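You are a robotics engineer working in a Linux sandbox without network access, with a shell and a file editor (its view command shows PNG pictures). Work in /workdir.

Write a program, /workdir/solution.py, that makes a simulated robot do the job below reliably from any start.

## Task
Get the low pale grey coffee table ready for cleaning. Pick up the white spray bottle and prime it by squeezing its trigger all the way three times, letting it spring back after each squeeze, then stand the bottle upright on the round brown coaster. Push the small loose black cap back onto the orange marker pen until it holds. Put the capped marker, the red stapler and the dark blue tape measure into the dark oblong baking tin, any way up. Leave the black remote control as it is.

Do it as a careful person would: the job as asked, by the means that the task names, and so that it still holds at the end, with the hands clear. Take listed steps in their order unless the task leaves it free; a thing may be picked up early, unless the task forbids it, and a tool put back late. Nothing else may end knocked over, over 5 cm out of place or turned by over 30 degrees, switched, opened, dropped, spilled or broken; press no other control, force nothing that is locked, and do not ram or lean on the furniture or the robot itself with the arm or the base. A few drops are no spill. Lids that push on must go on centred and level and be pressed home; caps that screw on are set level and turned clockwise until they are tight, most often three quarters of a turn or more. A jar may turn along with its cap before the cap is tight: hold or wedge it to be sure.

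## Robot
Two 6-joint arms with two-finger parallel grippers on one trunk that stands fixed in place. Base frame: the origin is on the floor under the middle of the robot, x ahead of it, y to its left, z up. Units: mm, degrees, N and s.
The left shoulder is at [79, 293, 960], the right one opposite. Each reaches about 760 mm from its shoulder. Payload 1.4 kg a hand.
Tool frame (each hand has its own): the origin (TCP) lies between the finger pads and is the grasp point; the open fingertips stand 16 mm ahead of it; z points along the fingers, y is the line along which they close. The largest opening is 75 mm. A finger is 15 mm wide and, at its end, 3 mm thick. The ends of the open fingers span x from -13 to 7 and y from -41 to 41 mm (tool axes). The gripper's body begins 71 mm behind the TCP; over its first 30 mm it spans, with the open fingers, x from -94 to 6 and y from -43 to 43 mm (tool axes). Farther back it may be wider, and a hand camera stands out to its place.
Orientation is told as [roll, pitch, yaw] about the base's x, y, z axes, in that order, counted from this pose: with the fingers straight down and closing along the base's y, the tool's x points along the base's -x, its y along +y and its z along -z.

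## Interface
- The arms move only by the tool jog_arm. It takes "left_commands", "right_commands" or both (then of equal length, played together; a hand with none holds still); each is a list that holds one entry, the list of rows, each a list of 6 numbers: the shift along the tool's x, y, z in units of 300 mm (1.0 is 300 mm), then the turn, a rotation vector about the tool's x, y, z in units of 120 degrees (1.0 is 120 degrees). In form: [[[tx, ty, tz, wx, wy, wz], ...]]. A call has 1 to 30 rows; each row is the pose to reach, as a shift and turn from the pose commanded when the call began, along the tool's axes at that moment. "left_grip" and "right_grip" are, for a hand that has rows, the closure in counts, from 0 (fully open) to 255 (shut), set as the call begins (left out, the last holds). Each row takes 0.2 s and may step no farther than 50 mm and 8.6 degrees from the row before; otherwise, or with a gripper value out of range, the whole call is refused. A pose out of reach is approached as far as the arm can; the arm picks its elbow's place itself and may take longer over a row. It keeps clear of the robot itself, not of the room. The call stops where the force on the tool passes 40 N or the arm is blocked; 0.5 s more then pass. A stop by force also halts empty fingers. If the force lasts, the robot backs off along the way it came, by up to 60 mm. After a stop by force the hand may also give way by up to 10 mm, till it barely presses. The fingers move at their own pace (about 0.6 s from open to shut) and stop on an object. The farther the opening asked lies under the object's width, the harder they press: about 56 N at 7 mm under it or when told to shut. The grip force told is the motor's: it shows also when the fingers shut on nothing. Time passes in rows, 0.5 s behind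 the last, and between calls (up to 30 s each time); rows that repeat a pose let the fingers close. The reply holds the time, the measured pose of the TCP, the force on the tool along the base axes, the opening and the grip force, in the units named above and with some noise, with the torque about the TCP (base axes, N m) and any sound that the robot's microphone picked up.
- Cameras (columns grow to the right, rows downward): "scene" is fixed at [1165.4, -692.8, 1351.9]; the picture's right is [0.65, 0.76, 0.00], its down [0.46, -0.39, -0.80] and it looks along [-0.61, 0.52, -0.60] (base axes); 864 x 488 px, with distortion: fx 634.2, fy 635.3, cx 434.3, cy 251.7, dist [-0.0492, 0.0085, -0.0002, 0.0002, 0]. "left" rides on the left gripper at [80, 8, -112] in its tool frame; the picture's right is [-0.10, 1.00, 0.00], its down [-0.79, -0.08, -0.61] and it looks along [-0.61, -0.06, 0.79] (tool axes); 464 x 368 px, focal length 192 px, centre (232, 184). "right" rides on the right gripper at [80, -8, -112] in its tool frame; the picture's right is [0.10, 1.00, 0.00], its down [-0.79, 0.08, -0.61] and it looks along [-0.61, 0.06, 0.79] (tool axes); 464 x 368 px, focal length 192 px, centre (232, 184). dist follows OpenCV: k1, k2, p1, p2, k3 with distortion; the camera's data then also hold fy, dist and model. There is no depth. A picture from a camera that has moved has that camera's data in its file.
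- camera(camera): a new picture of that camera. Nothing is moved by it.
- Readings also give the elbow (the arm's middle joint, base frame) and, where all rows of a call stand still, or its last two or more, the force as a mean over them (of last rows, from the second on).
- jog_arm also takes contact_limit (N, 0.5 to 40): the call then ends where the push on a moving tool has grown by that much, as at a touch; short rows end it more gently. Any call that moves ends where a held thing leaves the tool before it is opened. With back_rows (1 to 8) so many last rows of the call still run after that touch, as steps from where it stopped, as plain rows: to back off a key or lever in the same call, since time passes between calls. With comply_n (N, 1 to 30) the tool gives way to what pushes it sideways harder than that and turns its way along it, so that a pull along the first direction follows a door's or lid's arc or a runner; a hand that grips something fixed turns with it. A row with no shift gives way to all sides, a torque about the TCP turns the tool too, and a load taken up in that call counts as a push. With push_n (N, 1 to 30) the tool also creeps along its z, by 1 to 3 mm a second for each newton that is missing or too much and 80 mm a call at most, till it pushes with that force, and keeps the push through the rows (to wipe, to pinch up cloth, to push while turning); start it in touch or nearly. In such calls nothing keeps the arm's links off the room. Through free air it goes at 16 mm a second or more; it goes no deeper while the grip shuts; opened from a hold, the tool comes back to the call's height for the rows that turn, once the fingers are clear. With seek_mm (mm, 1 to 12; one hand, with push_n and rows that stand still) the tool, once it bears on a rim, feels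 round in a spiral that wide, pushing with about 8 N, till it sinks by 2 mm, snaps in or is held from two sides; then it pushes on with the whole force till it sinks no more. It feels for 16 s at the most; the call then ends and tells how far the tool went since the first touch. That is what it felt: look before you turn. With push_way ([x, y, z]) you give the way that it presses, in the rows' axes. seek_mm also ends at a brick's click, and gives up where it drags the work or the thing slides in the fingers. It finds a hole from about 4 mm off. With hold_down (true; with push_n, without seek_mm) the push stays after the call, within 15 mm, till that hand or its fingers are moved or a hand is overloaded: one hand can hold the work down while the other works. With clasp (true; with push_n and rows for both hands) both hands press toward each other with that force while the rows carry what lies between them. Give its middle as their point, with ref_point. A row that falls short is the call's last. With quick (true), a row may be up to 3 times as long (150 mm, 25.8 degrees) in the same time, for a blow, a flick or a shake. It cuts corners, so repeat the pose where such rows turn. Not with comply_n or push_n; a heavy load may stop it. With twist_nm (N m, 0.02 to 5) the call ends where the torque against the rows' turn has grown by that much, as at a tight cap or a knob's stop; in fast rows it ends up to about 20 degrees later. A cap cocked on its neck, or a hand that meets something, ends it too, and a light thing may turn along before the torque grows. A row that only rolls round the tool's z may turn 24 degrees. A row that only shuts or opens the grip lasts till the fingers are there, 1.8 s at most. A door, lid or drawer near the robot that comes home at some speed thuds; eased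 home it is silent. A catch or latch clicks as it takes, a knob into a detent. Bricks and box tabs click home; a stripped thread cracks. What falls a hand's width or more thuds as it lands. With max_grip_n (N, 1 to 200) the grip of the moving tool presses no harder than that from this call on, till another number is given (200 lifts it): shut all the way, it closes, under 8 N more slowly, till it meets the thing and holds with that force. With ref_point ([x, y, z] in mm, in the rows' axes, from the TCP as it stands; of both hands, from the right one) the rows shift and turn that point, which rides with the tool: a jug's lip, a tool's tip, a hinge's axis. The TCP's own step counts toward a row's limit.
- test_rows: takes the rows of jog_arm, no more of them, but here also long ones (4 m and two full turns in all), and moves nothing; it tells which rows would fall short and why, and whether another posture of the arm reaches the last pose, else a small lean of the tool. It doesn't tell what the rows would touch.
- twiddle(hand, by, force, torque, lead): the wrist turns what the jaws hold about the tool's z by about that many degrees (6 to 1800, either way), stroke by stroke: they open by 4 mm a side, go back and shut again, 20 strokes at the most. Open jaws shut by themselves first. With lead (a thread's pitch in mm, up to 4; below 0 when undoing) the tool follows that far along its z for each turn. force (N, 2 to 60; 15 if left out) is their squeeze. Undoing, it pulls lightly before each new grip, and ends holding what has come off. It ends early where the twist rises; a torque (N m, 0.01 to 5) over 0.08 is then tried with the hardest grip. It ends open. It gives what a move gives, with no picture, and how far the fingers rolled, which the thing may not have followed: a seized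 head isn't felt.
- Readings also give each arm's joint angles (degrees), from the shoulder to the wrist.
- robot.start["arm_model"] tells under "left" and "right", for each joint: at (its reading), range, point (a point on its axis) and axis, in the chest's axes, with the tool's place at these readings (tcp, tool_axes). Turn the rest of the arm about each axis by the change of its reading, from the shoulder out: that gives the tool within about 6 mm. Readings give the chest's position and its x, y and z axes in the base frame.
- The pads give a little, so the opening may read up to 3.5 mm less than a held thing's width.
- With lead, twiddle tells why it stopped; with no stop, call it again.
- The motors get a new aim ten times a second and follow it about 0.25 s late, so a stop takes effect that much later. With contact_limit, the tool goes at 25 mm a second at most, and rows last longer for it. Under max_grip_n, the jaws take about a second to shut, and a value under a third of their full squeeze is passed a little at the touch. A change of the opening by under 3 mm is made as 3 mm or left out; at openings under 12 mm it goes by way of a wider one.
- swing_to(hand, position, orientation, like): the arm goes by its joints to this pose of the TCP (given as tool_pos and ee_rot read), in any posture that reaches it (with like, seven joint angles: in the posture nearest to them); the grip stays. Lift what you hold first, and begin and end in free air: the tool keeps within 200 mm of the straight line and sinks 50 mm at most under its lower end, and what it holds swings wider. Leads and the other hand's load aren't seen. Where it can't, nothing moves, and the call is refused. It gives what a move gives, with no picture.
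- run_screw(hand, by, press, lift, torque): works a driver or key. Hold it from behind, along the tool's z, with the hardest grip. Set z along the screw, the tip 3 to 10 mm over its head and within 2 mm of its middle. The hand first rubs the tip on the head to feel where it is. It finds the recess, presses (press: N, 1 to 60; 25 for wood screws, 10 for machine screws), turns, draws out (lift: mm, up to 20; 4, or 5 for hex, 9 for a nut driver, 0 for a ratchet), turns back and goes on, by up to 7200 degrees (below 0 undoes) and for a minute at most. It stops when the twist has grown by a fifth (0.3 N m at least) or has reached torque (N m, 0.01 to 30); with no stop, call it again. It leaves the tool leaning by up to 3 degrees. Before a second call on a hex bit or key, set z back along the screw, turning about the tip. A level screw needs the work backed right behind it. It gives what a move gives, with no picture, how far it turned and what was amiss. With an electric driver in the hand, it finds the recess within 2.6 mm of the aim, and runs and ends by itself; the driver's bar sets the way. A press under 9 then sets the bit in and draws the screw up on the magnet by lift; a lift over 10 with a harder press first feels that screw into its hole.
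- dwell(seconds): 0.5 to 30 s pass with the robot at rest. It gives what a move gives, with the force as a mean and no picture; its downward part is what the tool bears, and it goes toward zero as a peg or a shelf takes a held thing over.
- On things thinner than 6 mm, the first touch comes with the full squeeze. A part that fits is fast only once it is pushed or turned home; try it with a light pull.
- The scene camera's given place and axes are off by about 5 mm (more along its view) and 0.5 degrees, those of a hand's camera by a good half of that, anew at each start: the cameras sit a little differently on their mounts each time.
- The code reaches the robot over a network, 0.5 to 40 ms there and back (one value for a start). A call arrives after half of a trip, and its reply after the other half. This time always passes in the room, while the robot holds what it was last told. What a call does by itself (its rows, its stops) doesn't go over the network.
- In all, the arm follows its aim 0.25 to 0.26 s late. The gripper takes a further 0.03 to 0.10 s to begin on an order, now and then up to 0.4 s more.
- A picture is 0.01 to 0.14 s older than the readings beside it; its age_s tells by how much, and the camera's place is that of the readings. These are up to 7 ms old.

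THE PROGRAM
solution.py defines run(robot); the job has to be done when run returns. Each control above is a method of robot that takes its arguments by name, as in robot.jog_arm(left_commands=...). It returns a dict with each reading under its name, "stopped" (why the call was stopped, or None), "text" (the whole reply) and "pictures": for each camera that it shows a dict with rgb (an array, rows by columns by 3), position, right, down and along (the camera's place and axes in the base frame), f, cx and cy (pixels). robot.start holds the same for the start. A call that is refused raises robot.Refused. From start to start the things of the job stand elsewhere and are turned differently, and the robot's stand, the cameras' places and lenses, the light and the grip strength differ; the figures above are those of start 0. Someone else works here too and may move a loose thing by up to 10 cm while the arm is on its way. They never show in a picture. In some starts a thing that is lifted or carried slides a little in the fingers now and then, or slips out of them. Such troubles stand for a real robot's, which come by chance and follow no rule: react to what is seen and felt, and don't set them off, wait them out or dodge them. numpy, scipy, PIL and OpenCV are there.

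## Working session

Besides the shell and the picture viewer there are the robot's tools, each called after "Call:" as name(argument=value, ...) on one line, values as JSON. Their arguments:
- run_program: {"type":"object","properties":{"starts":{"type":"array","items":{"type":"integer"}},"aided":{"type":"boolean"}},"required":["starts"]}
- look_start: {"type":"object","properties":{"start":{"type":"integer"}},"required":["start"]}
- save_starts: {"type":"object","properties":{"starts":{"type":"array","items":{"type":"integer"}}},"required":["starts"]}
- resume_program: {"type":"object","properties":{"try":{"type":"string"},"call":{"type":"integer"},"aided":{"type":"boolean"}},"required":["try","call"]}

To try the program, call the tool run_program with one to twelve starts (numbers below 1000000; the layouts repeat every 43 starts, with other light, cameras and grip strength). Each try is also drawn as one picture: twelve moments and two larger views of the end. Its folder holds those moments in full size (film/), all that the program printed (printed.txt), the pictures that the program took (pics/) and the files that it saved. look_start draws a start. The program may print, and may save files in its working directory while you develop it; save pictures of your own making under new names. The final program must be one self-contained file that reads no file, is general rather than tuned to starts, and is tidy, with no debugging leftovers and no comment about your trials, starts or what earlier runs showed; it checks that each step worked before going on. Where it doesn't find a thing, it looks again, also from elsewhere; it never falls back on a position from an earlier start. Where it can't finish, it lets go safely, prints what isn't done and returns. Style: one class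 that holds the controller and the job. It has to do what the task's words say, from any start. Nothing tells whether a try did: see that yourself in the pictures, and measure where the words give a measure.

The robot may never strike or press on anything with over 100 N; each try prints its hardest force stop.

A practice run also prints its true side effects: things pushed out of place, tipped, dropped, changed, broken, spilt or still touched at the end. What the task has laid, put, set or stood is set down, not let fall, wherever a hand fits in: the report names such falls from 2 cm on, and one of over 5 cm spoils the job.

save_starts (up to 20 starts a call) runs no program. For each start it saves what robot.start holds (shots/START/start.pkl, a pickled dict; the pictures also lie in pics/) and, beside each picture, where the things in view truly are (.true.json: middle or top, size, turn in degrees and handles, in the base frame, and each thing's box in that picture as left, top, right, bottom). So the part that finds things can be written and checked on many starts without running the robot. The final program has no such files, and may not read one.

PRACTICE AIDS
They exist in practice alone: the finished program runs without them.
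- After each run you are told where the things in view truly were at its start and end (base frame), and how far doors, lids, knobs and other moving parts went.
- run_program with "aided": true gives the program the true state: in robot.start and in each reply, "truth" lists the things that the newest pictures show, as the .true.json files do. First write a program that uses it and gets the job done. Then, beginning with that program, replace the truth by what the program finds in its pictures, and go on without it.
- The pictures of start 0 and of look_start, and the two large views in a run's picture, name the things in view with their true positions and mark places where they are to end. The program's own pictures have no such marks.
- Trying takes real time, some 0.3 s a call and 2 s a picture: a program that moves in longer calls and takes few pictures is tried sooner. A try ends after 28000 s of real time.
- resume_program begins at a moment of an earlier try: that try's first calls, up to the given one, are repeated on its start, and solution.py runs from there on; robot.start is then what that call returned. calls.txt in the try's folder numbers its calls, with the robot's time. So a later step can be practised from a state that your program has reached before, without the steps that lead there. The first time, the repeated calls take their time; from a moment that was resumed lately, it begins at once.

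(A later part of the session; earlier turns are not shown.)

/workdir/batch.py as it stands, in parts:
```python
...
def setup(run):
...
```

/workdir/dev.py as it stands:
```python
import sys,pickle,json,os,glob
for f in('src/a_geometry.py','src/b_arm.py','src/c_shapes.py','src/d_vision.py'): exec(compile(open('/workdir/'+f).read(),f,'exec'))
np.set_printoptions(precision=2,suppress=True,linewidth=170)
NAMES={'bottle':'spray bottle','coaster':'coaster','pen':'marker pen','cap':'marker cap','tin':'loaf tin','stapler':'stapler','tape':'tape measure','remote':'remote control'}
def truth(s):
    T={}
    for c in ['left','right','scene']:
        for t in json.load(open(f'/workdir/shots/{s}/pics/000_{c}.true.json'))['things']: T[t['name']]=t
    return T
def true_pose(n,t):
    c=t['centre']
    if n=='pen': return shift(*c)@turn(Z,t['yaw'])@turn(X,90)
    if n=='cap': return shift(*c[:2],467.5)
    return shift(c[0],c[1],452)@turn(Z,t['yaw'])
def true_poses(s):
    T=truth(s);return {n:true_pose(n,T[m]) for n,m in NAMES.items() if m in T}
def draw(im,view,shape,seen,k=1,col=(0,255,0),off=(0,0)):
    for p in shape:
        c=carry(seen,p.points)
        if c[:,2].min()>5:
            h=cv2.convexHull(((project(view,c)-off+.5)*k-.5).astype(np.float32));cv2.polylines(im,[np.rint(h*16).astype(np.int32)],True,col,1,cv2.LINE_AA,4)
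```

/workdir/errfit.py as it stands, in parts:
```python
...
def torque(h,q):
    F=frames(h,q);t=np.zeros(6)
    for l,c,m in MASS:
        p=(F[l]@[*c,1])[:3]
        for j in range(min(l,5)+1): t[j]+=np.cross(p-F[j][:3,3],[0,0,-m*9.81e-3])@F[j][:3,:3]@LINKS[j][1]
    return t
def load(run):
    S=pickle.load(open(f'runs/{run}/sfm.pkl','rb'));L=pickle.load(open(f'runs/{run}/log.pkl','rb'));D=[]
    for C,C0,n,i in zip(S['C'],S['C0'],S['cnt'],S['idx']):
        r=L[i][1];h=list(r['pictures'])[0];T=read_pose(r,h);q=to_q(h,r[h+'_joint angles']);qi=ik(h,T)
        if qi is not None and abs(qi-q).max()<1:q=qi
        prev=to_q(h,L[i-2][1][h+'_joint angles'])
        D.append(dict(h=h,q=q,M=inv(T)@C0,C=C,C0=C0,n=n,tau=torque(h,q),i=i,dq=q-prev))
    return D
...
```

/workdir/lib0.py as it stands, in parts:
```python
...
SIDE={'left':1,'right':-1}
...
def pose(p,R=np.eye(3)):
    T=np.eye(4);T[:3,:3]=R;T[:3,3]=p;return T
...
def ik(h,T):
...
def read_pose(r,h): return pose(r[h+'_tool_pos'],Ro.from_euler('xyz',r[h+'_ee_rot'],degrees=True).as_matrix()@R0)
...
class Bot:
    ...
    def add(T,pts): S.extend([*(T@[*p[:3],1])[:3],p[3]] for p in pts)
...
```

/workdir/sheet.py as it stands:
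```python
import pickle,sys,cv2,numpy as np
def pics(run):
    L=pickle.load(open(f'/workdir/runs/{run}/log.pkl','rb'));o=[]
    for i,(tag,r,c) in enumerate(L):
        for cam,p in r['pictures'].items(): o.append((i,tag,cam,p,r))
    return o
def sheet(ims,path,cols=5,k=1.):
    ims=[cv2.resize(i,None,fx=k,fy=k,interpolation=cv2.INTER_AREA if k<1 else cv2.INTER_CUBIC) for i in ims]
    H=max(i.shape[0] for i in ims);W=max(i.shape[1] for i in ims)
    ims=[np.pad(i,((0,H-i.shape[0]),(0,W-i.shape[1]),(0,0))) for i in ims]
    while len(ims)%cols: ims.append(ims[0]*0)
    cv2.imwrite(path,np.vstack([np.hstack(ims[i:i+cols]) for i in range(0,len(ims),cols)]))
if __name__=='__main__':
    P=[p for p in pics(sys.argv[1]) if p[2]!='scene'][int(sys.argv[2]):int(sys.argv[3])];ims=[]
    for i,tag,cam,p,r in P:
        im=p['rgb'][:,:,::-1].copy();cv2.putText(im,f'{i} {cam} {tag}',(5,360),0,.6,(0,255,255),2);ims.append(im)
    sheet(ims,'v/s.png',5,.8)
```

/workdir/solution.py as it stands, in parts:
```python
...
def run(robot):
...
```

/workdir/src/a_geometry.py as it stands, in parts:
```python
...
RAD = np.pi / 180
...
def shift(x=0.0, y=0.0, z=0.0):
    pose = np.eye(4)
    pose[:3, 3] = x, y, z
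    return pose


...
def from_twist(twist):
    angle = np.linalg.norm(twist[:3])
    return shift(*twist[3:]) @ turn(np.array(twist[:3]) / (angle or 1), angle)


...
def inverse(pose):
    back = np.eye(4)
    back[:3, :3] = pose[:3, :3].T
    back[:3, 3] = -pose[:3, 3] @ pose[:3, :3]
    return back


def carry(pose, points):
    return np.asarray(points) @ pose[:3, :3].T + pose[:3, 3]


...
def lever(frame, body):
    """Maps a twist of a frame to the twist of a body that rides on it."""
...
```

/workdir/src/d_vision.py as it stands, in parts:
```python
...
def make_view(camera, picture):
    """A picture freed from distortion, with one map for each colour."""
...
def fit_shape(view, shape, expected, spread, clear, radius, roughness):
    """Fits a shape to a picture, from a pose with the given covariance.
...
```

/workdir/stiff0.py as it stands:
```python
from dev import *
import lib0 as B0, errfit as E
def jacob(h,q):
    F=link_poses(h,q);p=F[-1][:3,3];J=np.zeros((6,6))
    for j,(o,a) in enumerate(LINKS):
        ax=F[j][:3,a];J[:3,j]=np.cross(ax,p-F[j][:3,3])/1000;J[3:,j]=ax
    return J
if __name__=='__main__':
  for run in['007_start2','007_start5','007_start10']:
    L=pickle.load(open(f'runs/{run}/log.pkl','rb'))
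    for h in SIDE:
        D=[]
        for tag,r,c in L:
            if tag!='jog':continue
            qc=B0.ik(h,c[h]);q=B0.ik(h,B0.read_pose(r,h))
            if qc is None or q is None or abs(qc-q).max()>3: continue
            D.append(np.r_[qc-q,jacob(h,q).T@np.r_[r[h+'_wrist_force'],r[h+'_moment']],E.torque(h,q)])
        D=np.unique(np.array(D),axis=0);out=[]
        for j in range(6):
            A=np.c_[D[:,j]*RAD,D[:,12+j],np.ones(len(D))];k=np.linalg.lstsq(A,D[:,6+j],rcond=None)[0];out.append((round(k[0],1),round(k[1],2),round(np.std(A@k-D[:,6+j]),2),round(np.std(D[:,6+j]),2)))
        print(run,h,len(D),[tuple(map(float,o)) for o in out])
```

View /workdir/v/s.png

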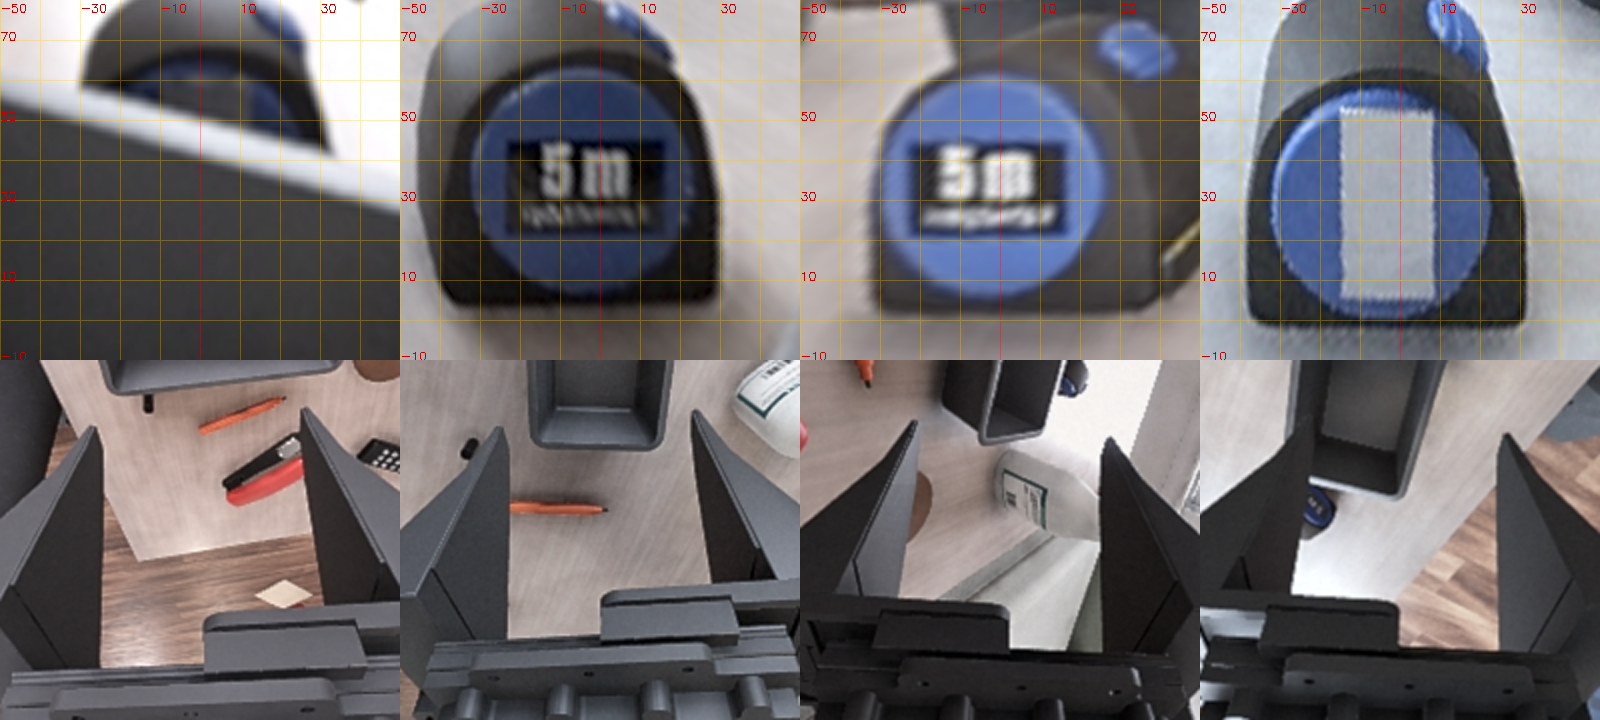

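```bash
cd /workdir && cat > src/c_shapes.py <<'E'
# Shapes are lists of convex parts. A standing thing has its origin under its
# middle; the pen and the cap have theirs in the middle, with z toward the tip.

Part = namedtuple("Part", "colour points planes centre radius")


def solid(colour, *point_sets):
    points = np.vstack(point_sets)
    hull = ConvexHull(points)
    centre = (points.min(axis=0) + points.max(axis=0)) / 2
    return Part(colour, points[hull.vertices], np.unique(hull.equations.round(3), axis=0),
                centre, np.linalg.norm(points - centre, axis=1).max())


def ring(z, long, wide=None, corner=None, x=0):
    """A level circle, or a rectangle with round corners, by its half sizes."""
    wide = wide or long
    corner = corner or wide
    angles = np.arange(7.5, 360, 15) * RAD
    cos, sin = np.cos(angles), np.sin(angles)
    return np.c_[x + np.sign(cos) * (long - corner) + corner * cos,
                 np.sign(sin) * (wide - corner) + corner * sin, z + 0 * cos]


def slab(half, *profile):
    """A profile in the x-z plane, drawn out to both sides."""
    return np.array([(x, y, z) for x, z in profile for y in (-half, half)], float)


def box(xs, ys, zs):
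    return np.array(list(itertools.product(xs, ys, zs)), float)


def placed(pose, shape):
    """A shape carried to a pose."""
    back = inverse(pose)
    return [Part(part.colour, carry(pose, part.points), part.planes @ back,
                 carry(pose, part.centre), part.radius) for part in shape]


def gap(these, those, most=60.0):
    """A lower bound of the distance between two shapes, negative where they overlap."""
    if not those:
        return most
    rough = np.linalg.norm(np.array([a.centre for a in these])[:, None]
                           - [b.centre for b in those], axis=2)
    rough -= np.add.outer([a.radius for a in these], [b.radius for b in those])
    for i, j in zip(*np.nonzero(rough < most)):
        a, b = these[i], those[j]
        here = ((a.points @ b.planes[:, :3].T).min(axis=0) + b.planes[:, 3]).max()
        if here < most:
            there = ((b.points @ a.planes[:, :3].T).min(axis=0) + a.planes[:, 3]).max()
            most = min(most, max(here, there, rough[i, j]))
    return most


TABLE = 452
SHAPES = {
    "tin": [solid("dark", ring(0, 104.6, 44.7, 6), ring(67.5, 119.1, 58.6, 12)),
            solid("dark", ring(67.5, 125, 65.2, 17.6), ring(69.5, 125, 65.2, 17.6))],
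    "coaster": [solid("brown", ring(0, 48), ring(6, 48))],
    "bottle": [
        solid("teal", ring(208.7, 16.1, x=2), ring(226, 16.1, x=2)),
        solid("teal", ring(226, 10.3, x=2), ring(239, 10.3, x=2)),
        solid("teal", box((-55.5, -44.1), (-7.4, 7.4), (252.3, 266.9))),
        solid("teal", slab(6.4, (-37.7, 247), (-30.5, 245), (-44.1, 220.9), (-38.2, 220.9))),
        solid("teal", slab(6.4, (-44.1, 220.9), (-38.2, 220.9), (-41.4, 201.3), (-37.1, 201.3))),
        solid(None, slab(12.5, (-43, 249), (-43, 270), (24, 268), (34, 260), (38, 246),
                         (16, 238), (-10, 240))),
        solid(None, slab(12.5, (16, 238), (38, 246), (42, 232), (37, 226))),
        solid(None, ring(178, 13, x=2), ring(207, 13, x=2)),
        solid(None, ring(0, 54, 29, x=2), ring(100, 54, 29, x=2), ring(130, 41, 25, x=2),
              ring(178, 14, x=2))],
    "stapler": [
        solid("dark", ring(0, 74.3, 18.5, 11.9), ring(6.6, 74.3, 18.5, 11.9)),
        solid("red", slab(15.7, (-70.6, 46.1), (-70.2, 51), (69.4, 27.2), (69.5, 36.4)),
              slab(17.8, (-39.4, 44.2), (-39.2, 52.8), (21.1, 35.8), (19.7, 46.2)),
              slab(11.1, (-66.1, 56.4), (-30, 59), (10, 55.3), (45.4, 47.4), (65.1, 39.2))),
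        solid(None, box((36, 66), (-14, 14), (8, 28))),
        solid(None, slab(9, (-70, 32), (-70, 45), (36, 20), (36, 32)))],
    "pen": [solid("orange", ring(-61.9, 6.8), ring(41.6, 6.8)),
            solid("orange", ring(41.6, 4.85), ring(53.1, 4.85)),
            solid(None, ring(53.1, 1.8), ring(62, 1.5))],
    "tape": [solid("dark", slab(15, (-27.3, 0.6), (-35.7, 9.6), (-36.1, 32.3), (-31.1, 50.3),
                                (-18.1, 62.4), (0, 67.2), (16.6, 63.6), (28.3, 53),
                                (33.9, 30.6), (35.5, 1.3)))],
    "remote": [solid("dark", ring(1, 22.5, 85, 5), ring(17, 22.5, 85, 5))],
    "cap": [solid("dark", ring(-15.5, 7), ring(15.5, 7))],
}
TIN_WALLS = ([solid(None, box((-104, 104), (-44, 44), (0, 2)))]
             + [solid(None, side * box((-105, 105), (43, 45), (0,)),
                      side * box((-125, 125), (57.5, 65.2), (69.5,)))
                for side in ([1, 1, 1], [1, -1, 1])]
             + [solid(None, side * box((103, 105), (-45, 45), (0,)),
                      side * box((118, 125), (-65, 65), (69.5,)))
                for side in ([1, 1, 1], [-1, 1, 1])])

# The robot: parts in the axes of the link that carries them; 6 is the tool.

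TRUNK = [solid(None, box((-90, 150), (-440, 440), (830, 915))),
         solid(None, box((-90, 90), (-90, 90), (0, 830)))]
ARM = {1: [solid(None, box((-42, 42), (-50, 50), (30, 305)))],
       2: [solid(None, box((-95, 0), (-42, 42), (0, 60)), box((-92, -28), (-38, 38), (275,)))],
       3: [solid(None, box((-90, 32), (-36, 36), (20, 106)))],
       6: [solid(None, ring(-190, 31, x=-44), ring(-101, 31, x=-44)),
           solid(None, box((-94, 6), (-43, 43), (-101, -63))),
           solid(None, box((-14, 80), (-14, 14), (-130, -116))),
           solid(None, slab(22, (72, -117), (88, -104), (107, -127), (92, -141)))]}
FINGER_LEVELS = [(16, -7, 7, 3), (-10, -25, 7.5, 7), (-38, -46, 8, 15.5), (-53, -72, 8, 21),
                 (-71, -94, 8, 24)]
FINGER_RINGS = [box((back, front), (0, thick), (z,)) for z, back, front, thick in FINGER_LEVELS]
FINGER = [solid("dark", *FINGER_RINGS[:2]), solid(None, *FINGER_RINGS[1:3]),
          solid(None, *FINGER_RINGS[2:])]
MIRROR = np.diag([1.0, -1, 1, 1])


def fingers(opening):
    return (placed(shift(y=opening / 2), FINGER)
            + placed(shift(y=-opening / 2) @ MIRROR, FINGER))


def arm_shape(links, opening):
    """The parts of an arm: those behind the wrist first, the fingers last."""
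    return ([part for link, parts in ARM.items() for part in placed(links[link], parts)]
            + placed(links[6], fingers(opening)))


E
cat > fing.py <<'E'
from dev import *
from sheet import sheet
import lib0 as B0
out=[];ims=[]
for s in range(30):
    d=pickle.load(open(f'shots/{s}/start.pkl','rb'))
    for h in SIDE:
        v=make_view(h,d['pictures'][h]);ex=inverse(v.given)@B0.read_pose(d,h);lv=lever(np.eye(4),ex);S=lv@np.diag([.25]*3+[3,3,6])**2@lv.T
        sh=fingers(d[h+'_width']);f=fit_shape(v,sh,ex,S,np.ones(v.maps[0].shape,bool),18,.3)
        m=np.linalg.solve(lv,f.twist);out.append((SIDE[h],f.quality,*m))
        if s<6:
            im=cv2.resize(d['pictures'][h]['rgb'][140:260,150:315,::-1],None,fx=3,fy=3,interpolation=cv2.INTER_CUBIC);draw(im,v,sh,ex@from_twist(f.twist),3,off=(150,140));ims.append(im)
out=np.array(out);print(np.sort(out[:,1]))
for k in(1,-1): o=out[(out[:,0]==k)&(out[:,1]>.6)];print(len(o),o.mean(0),o.std(0))
sheet(ims,'v/s.png',4)
E
python fing.py
```

```text
[0.53 0.71 0.71 0.72 0.73 0.74 0.74 0.8  0.82 0.84 0.84 0.84 0.85 0.86 0.86 0.86 0.86 0.86 0.87 0.87 0.88 0.88 0.89 0.89 0.9  0.91 0.93 0.93 0.93 0.94 0.94 0.95 0.95
 0.96 0.96 0.96 0.97 0.97 0.97 0.98 0.98 0.98 0.98 0.98 0.98 0.99 1.   1.   1.   1.   1.   1.   1.   1.   1.   1.   1.   1.   1.   1.  ]
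29 [ 1.    0.95 -0.02  0.01 -0.    0.09  1.53 -0.85] [0.   0.07 0.03 0.04 0.05 1.88 1.92 3.76]
30 [-1.    0.88 -0.04  0.01  0.01 -0.14  1.89  0.08] [0.   0.09 0.03 0.04 0.04 2.14 1.47 3.19]
```

View /workdir/v/s.png

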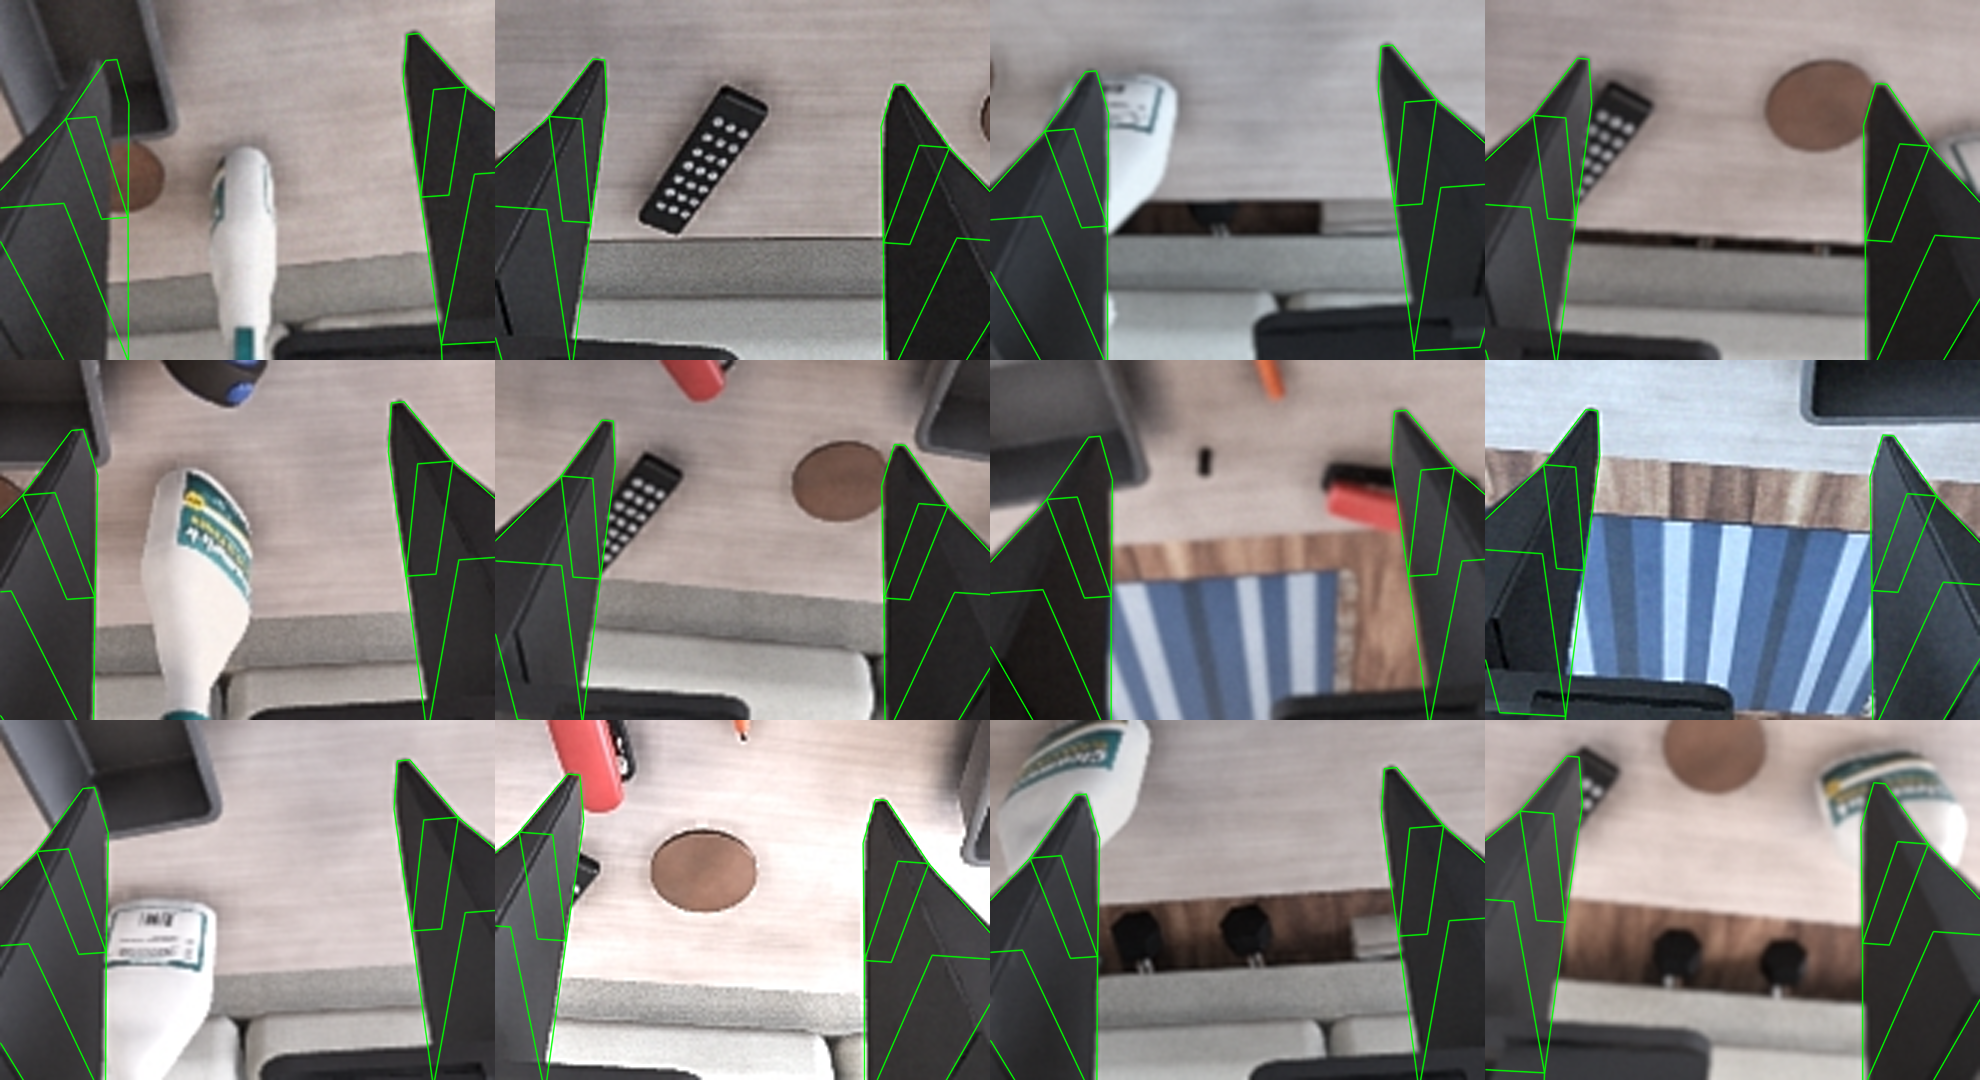

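```bash
cd /workdir && cat > fing2.py <<'E'
from batch import *
for s in(2,5,10,3):
    A,T=setup(f'007_start{s}');x=pickle.load(open(f'runs/007_start{s}/anchor.pkl','rb'))['x']
    for h in SIDE:
        out=[]
        for d in [d for d in A if d['h']==h][:14]:
            v=d['view'];ex=inverse(v.given)@B0.read_pose(d['r'],h);lv=lever(np.eye(4),ex);S=lv@np.diag([.01]*3+[3,3,6])**2@lv.T
            f=fit_shape(v,fingers(d['r'][h+'_width']),ex,S,np.ones(v.maps[0].shape,bool),18,.3)
            if f.quality>.85: out.append(np.linalg.solve(lv,f.twist)[3:])
        m=x[24*(h=='right'):][6:12];p=carry(ex,[0,0,5])
        print(s,h,len(out),'finger',np.mean(out,0),np.std(out,0),'batch',carry(inverse(from_twist(m)),p)-p,m[:3])
E
python fing2.py
```

```text
2 left 12 finger [-2.08  0.82 -6.67] [1.02 0.62 0.53] batch [-1.88 -1.83 -4.94] [-0.02  0.06 -0.  ]
2 right 11 finger [3.34 4.67 6.06] [0.34 0.3  0.18] batch [3.21 4.02 7.51] [-0.14 -0.13  0.01]
5 left 10 finger [-0.01  1.73 -2.1 ] [0.43 0.63 0.78] batch [ 0.46 -0.93  0.84] [-0.01  0.13  0.11]
5 right 4 finger [-1.45 -0.75  0.16] [0.17 0.16 0.29] batch [-1.   -3.08  1.78] [0.01 0.2  0.1 ]
10 left 11 finger [-2.82  0.22  5.48] [0.68 0.64 0.67] batch [-2.78 -0.9   5.2 ] [-0.18  0.02 -0.07]
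10 right 9 finger [1.53 3.68 3.46] [0.38 0.23 0.22] batch [2.46 2.12 5.51] [ 0.1  -0.27 -0.12]
3 left 7 finger [2.6  2.23 0.29] [0.49 0.83 0.35] batch [3.12 2.36 1.39] [-0.23 -0.09  0.  ]
3 right 12 finger [2.31 2.05 4.22] [0.21 0.22 0.41] batch [3.83 0.3  3.95] [ 0.11 -0.01  0.13]
```

```bash
cd /workdir && cat > fric.py <<'E'
from stiff0 import *
for run in['007_start2','007_start5','007_start10','007_start3']:
    L=pickle.load(open(f'runs/{run}/log.pkl','rb'))
    for h in SIDE:
        D=[];prev=None
        for tag,r,c in L:
            if tag!='jog':continue
            qc=B0.ik(h,c[h]);q=B0.ik(h,B0.read_pose(r,h))
            if qc is None or q is None: prev=None;continue
            if prev is not None and abs(qc-q).max()<3 and abs(qc-prev).max()>1: D.append(np.r_[qc-q,qc-prev,E.torque(h,q)])
            prev=qc
        D=np.array(D);out=[]
        for j in range(6):
            m=abs(D[:,6+j])>2;A=np.c_[np.sign(D[m,6+j]),D[m,12+j],np.ones(m.sum())];k=np.linalg.lstsq(A,D[m,j],rcond=None)[0];out.append('f%.2f g%.2f c%.2f s%.2f'%(*k,np.std(A@k-D[m,j])))
        print(run[4:],h[0],' | '.join(out))
E
python fric.py
```

```text
start2 l f0.16 g0.00 c-0.02 s0.09 | f0.73 g-0.05 c0.49 s0.27 | f0.34 g0.17 c-0.62 s0.47 | f0.14 g-0.51 c0.05 s0.35 | f0.42 g-0.26 c0.05 s0.16 | f0.30 g-9.37 c-0.01 s0.18
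start2 r f0.15 g0.00 c-0.03 s0.10 | f0.75 g-0.07 c0.64 s0.17 | f0.22 g0.09 c-0.33 s0.23 | f0.25 g-0.19 c0.08 s0.27 | f0.30 g-0.44 c-0.03 s0.13 | f0.35 g3.80 c-0.02 s0.14
start5 l f0.17 g0.00 c0.06 s0.14 | f0.76 g-0.02 c0.21 s0.28 | f0.41 g-0.03 c-0.07 s0.35 | f0.39 g0.04 c0.10 s0.39 | f0.42 g-0.15 c-0.04 s0.13 | f0.32 g-2.59 c-0.00 s0.18
start5 r f0.17 g0.00 c-0.05 s0.19 | f0.64 g-0.03 c0.33 s0.24 | f0.22 g0.05 c-0.36 s0.31 | f0.27 g-0.13 c0.15 s0.29 | f0.36 g-0.41 c-0.08 s0.17 | f0.23 g-5.73 c-0.03 s0.20
start10 l f0.21 g0.00 c0.01 s0.16 | f0.70 g-0.05 c0.45 s0.28 | f0.23 g0.05 c-0.14 s0.48 | f0.29 g0.04 c-0.02 s0.43 | f0.31 g-0.77 c-0.00 s0.14 | f0.29 g-0.78 c0.01 s0.22
start10 r f0.20 g0.00 c-0.03 s0.14 | f0.79 g-0.06 c0.58 s0.28 | f0.38 g0.05 c-0.25 s0.47 | f0.11 g-0.27 c0.11 s0.34 | f0.29 g-0.46 c-0.03 s0.16 | f0.36 g3.95 c0.06 s0.16
start3 l f0.14 g0.00 c-0.06 s0.18 | f0.68 g-0.06 c0.49 s0.38 | f0.31 g0.12 c-0.34 s0.62 | f0.20 g-0.37 c0.11 s0.52 | f0.37 g-0.52 c-0.02 s0.13 | f0.21 g-4.04 c-0.04 s0.21
start3 r f0.13 g0.00 c-0.07 s0.25 | f0.62 g-0.07 c0.70 s0.38 | f0.15 g0.06 c-0.20 s0.71 | f0.18 g-0.09 c0.05 s0.58 | f0.28 g-0.18 c-0.00 s0.15 | f0.30 g5.41 c-0.09 s0.25
```

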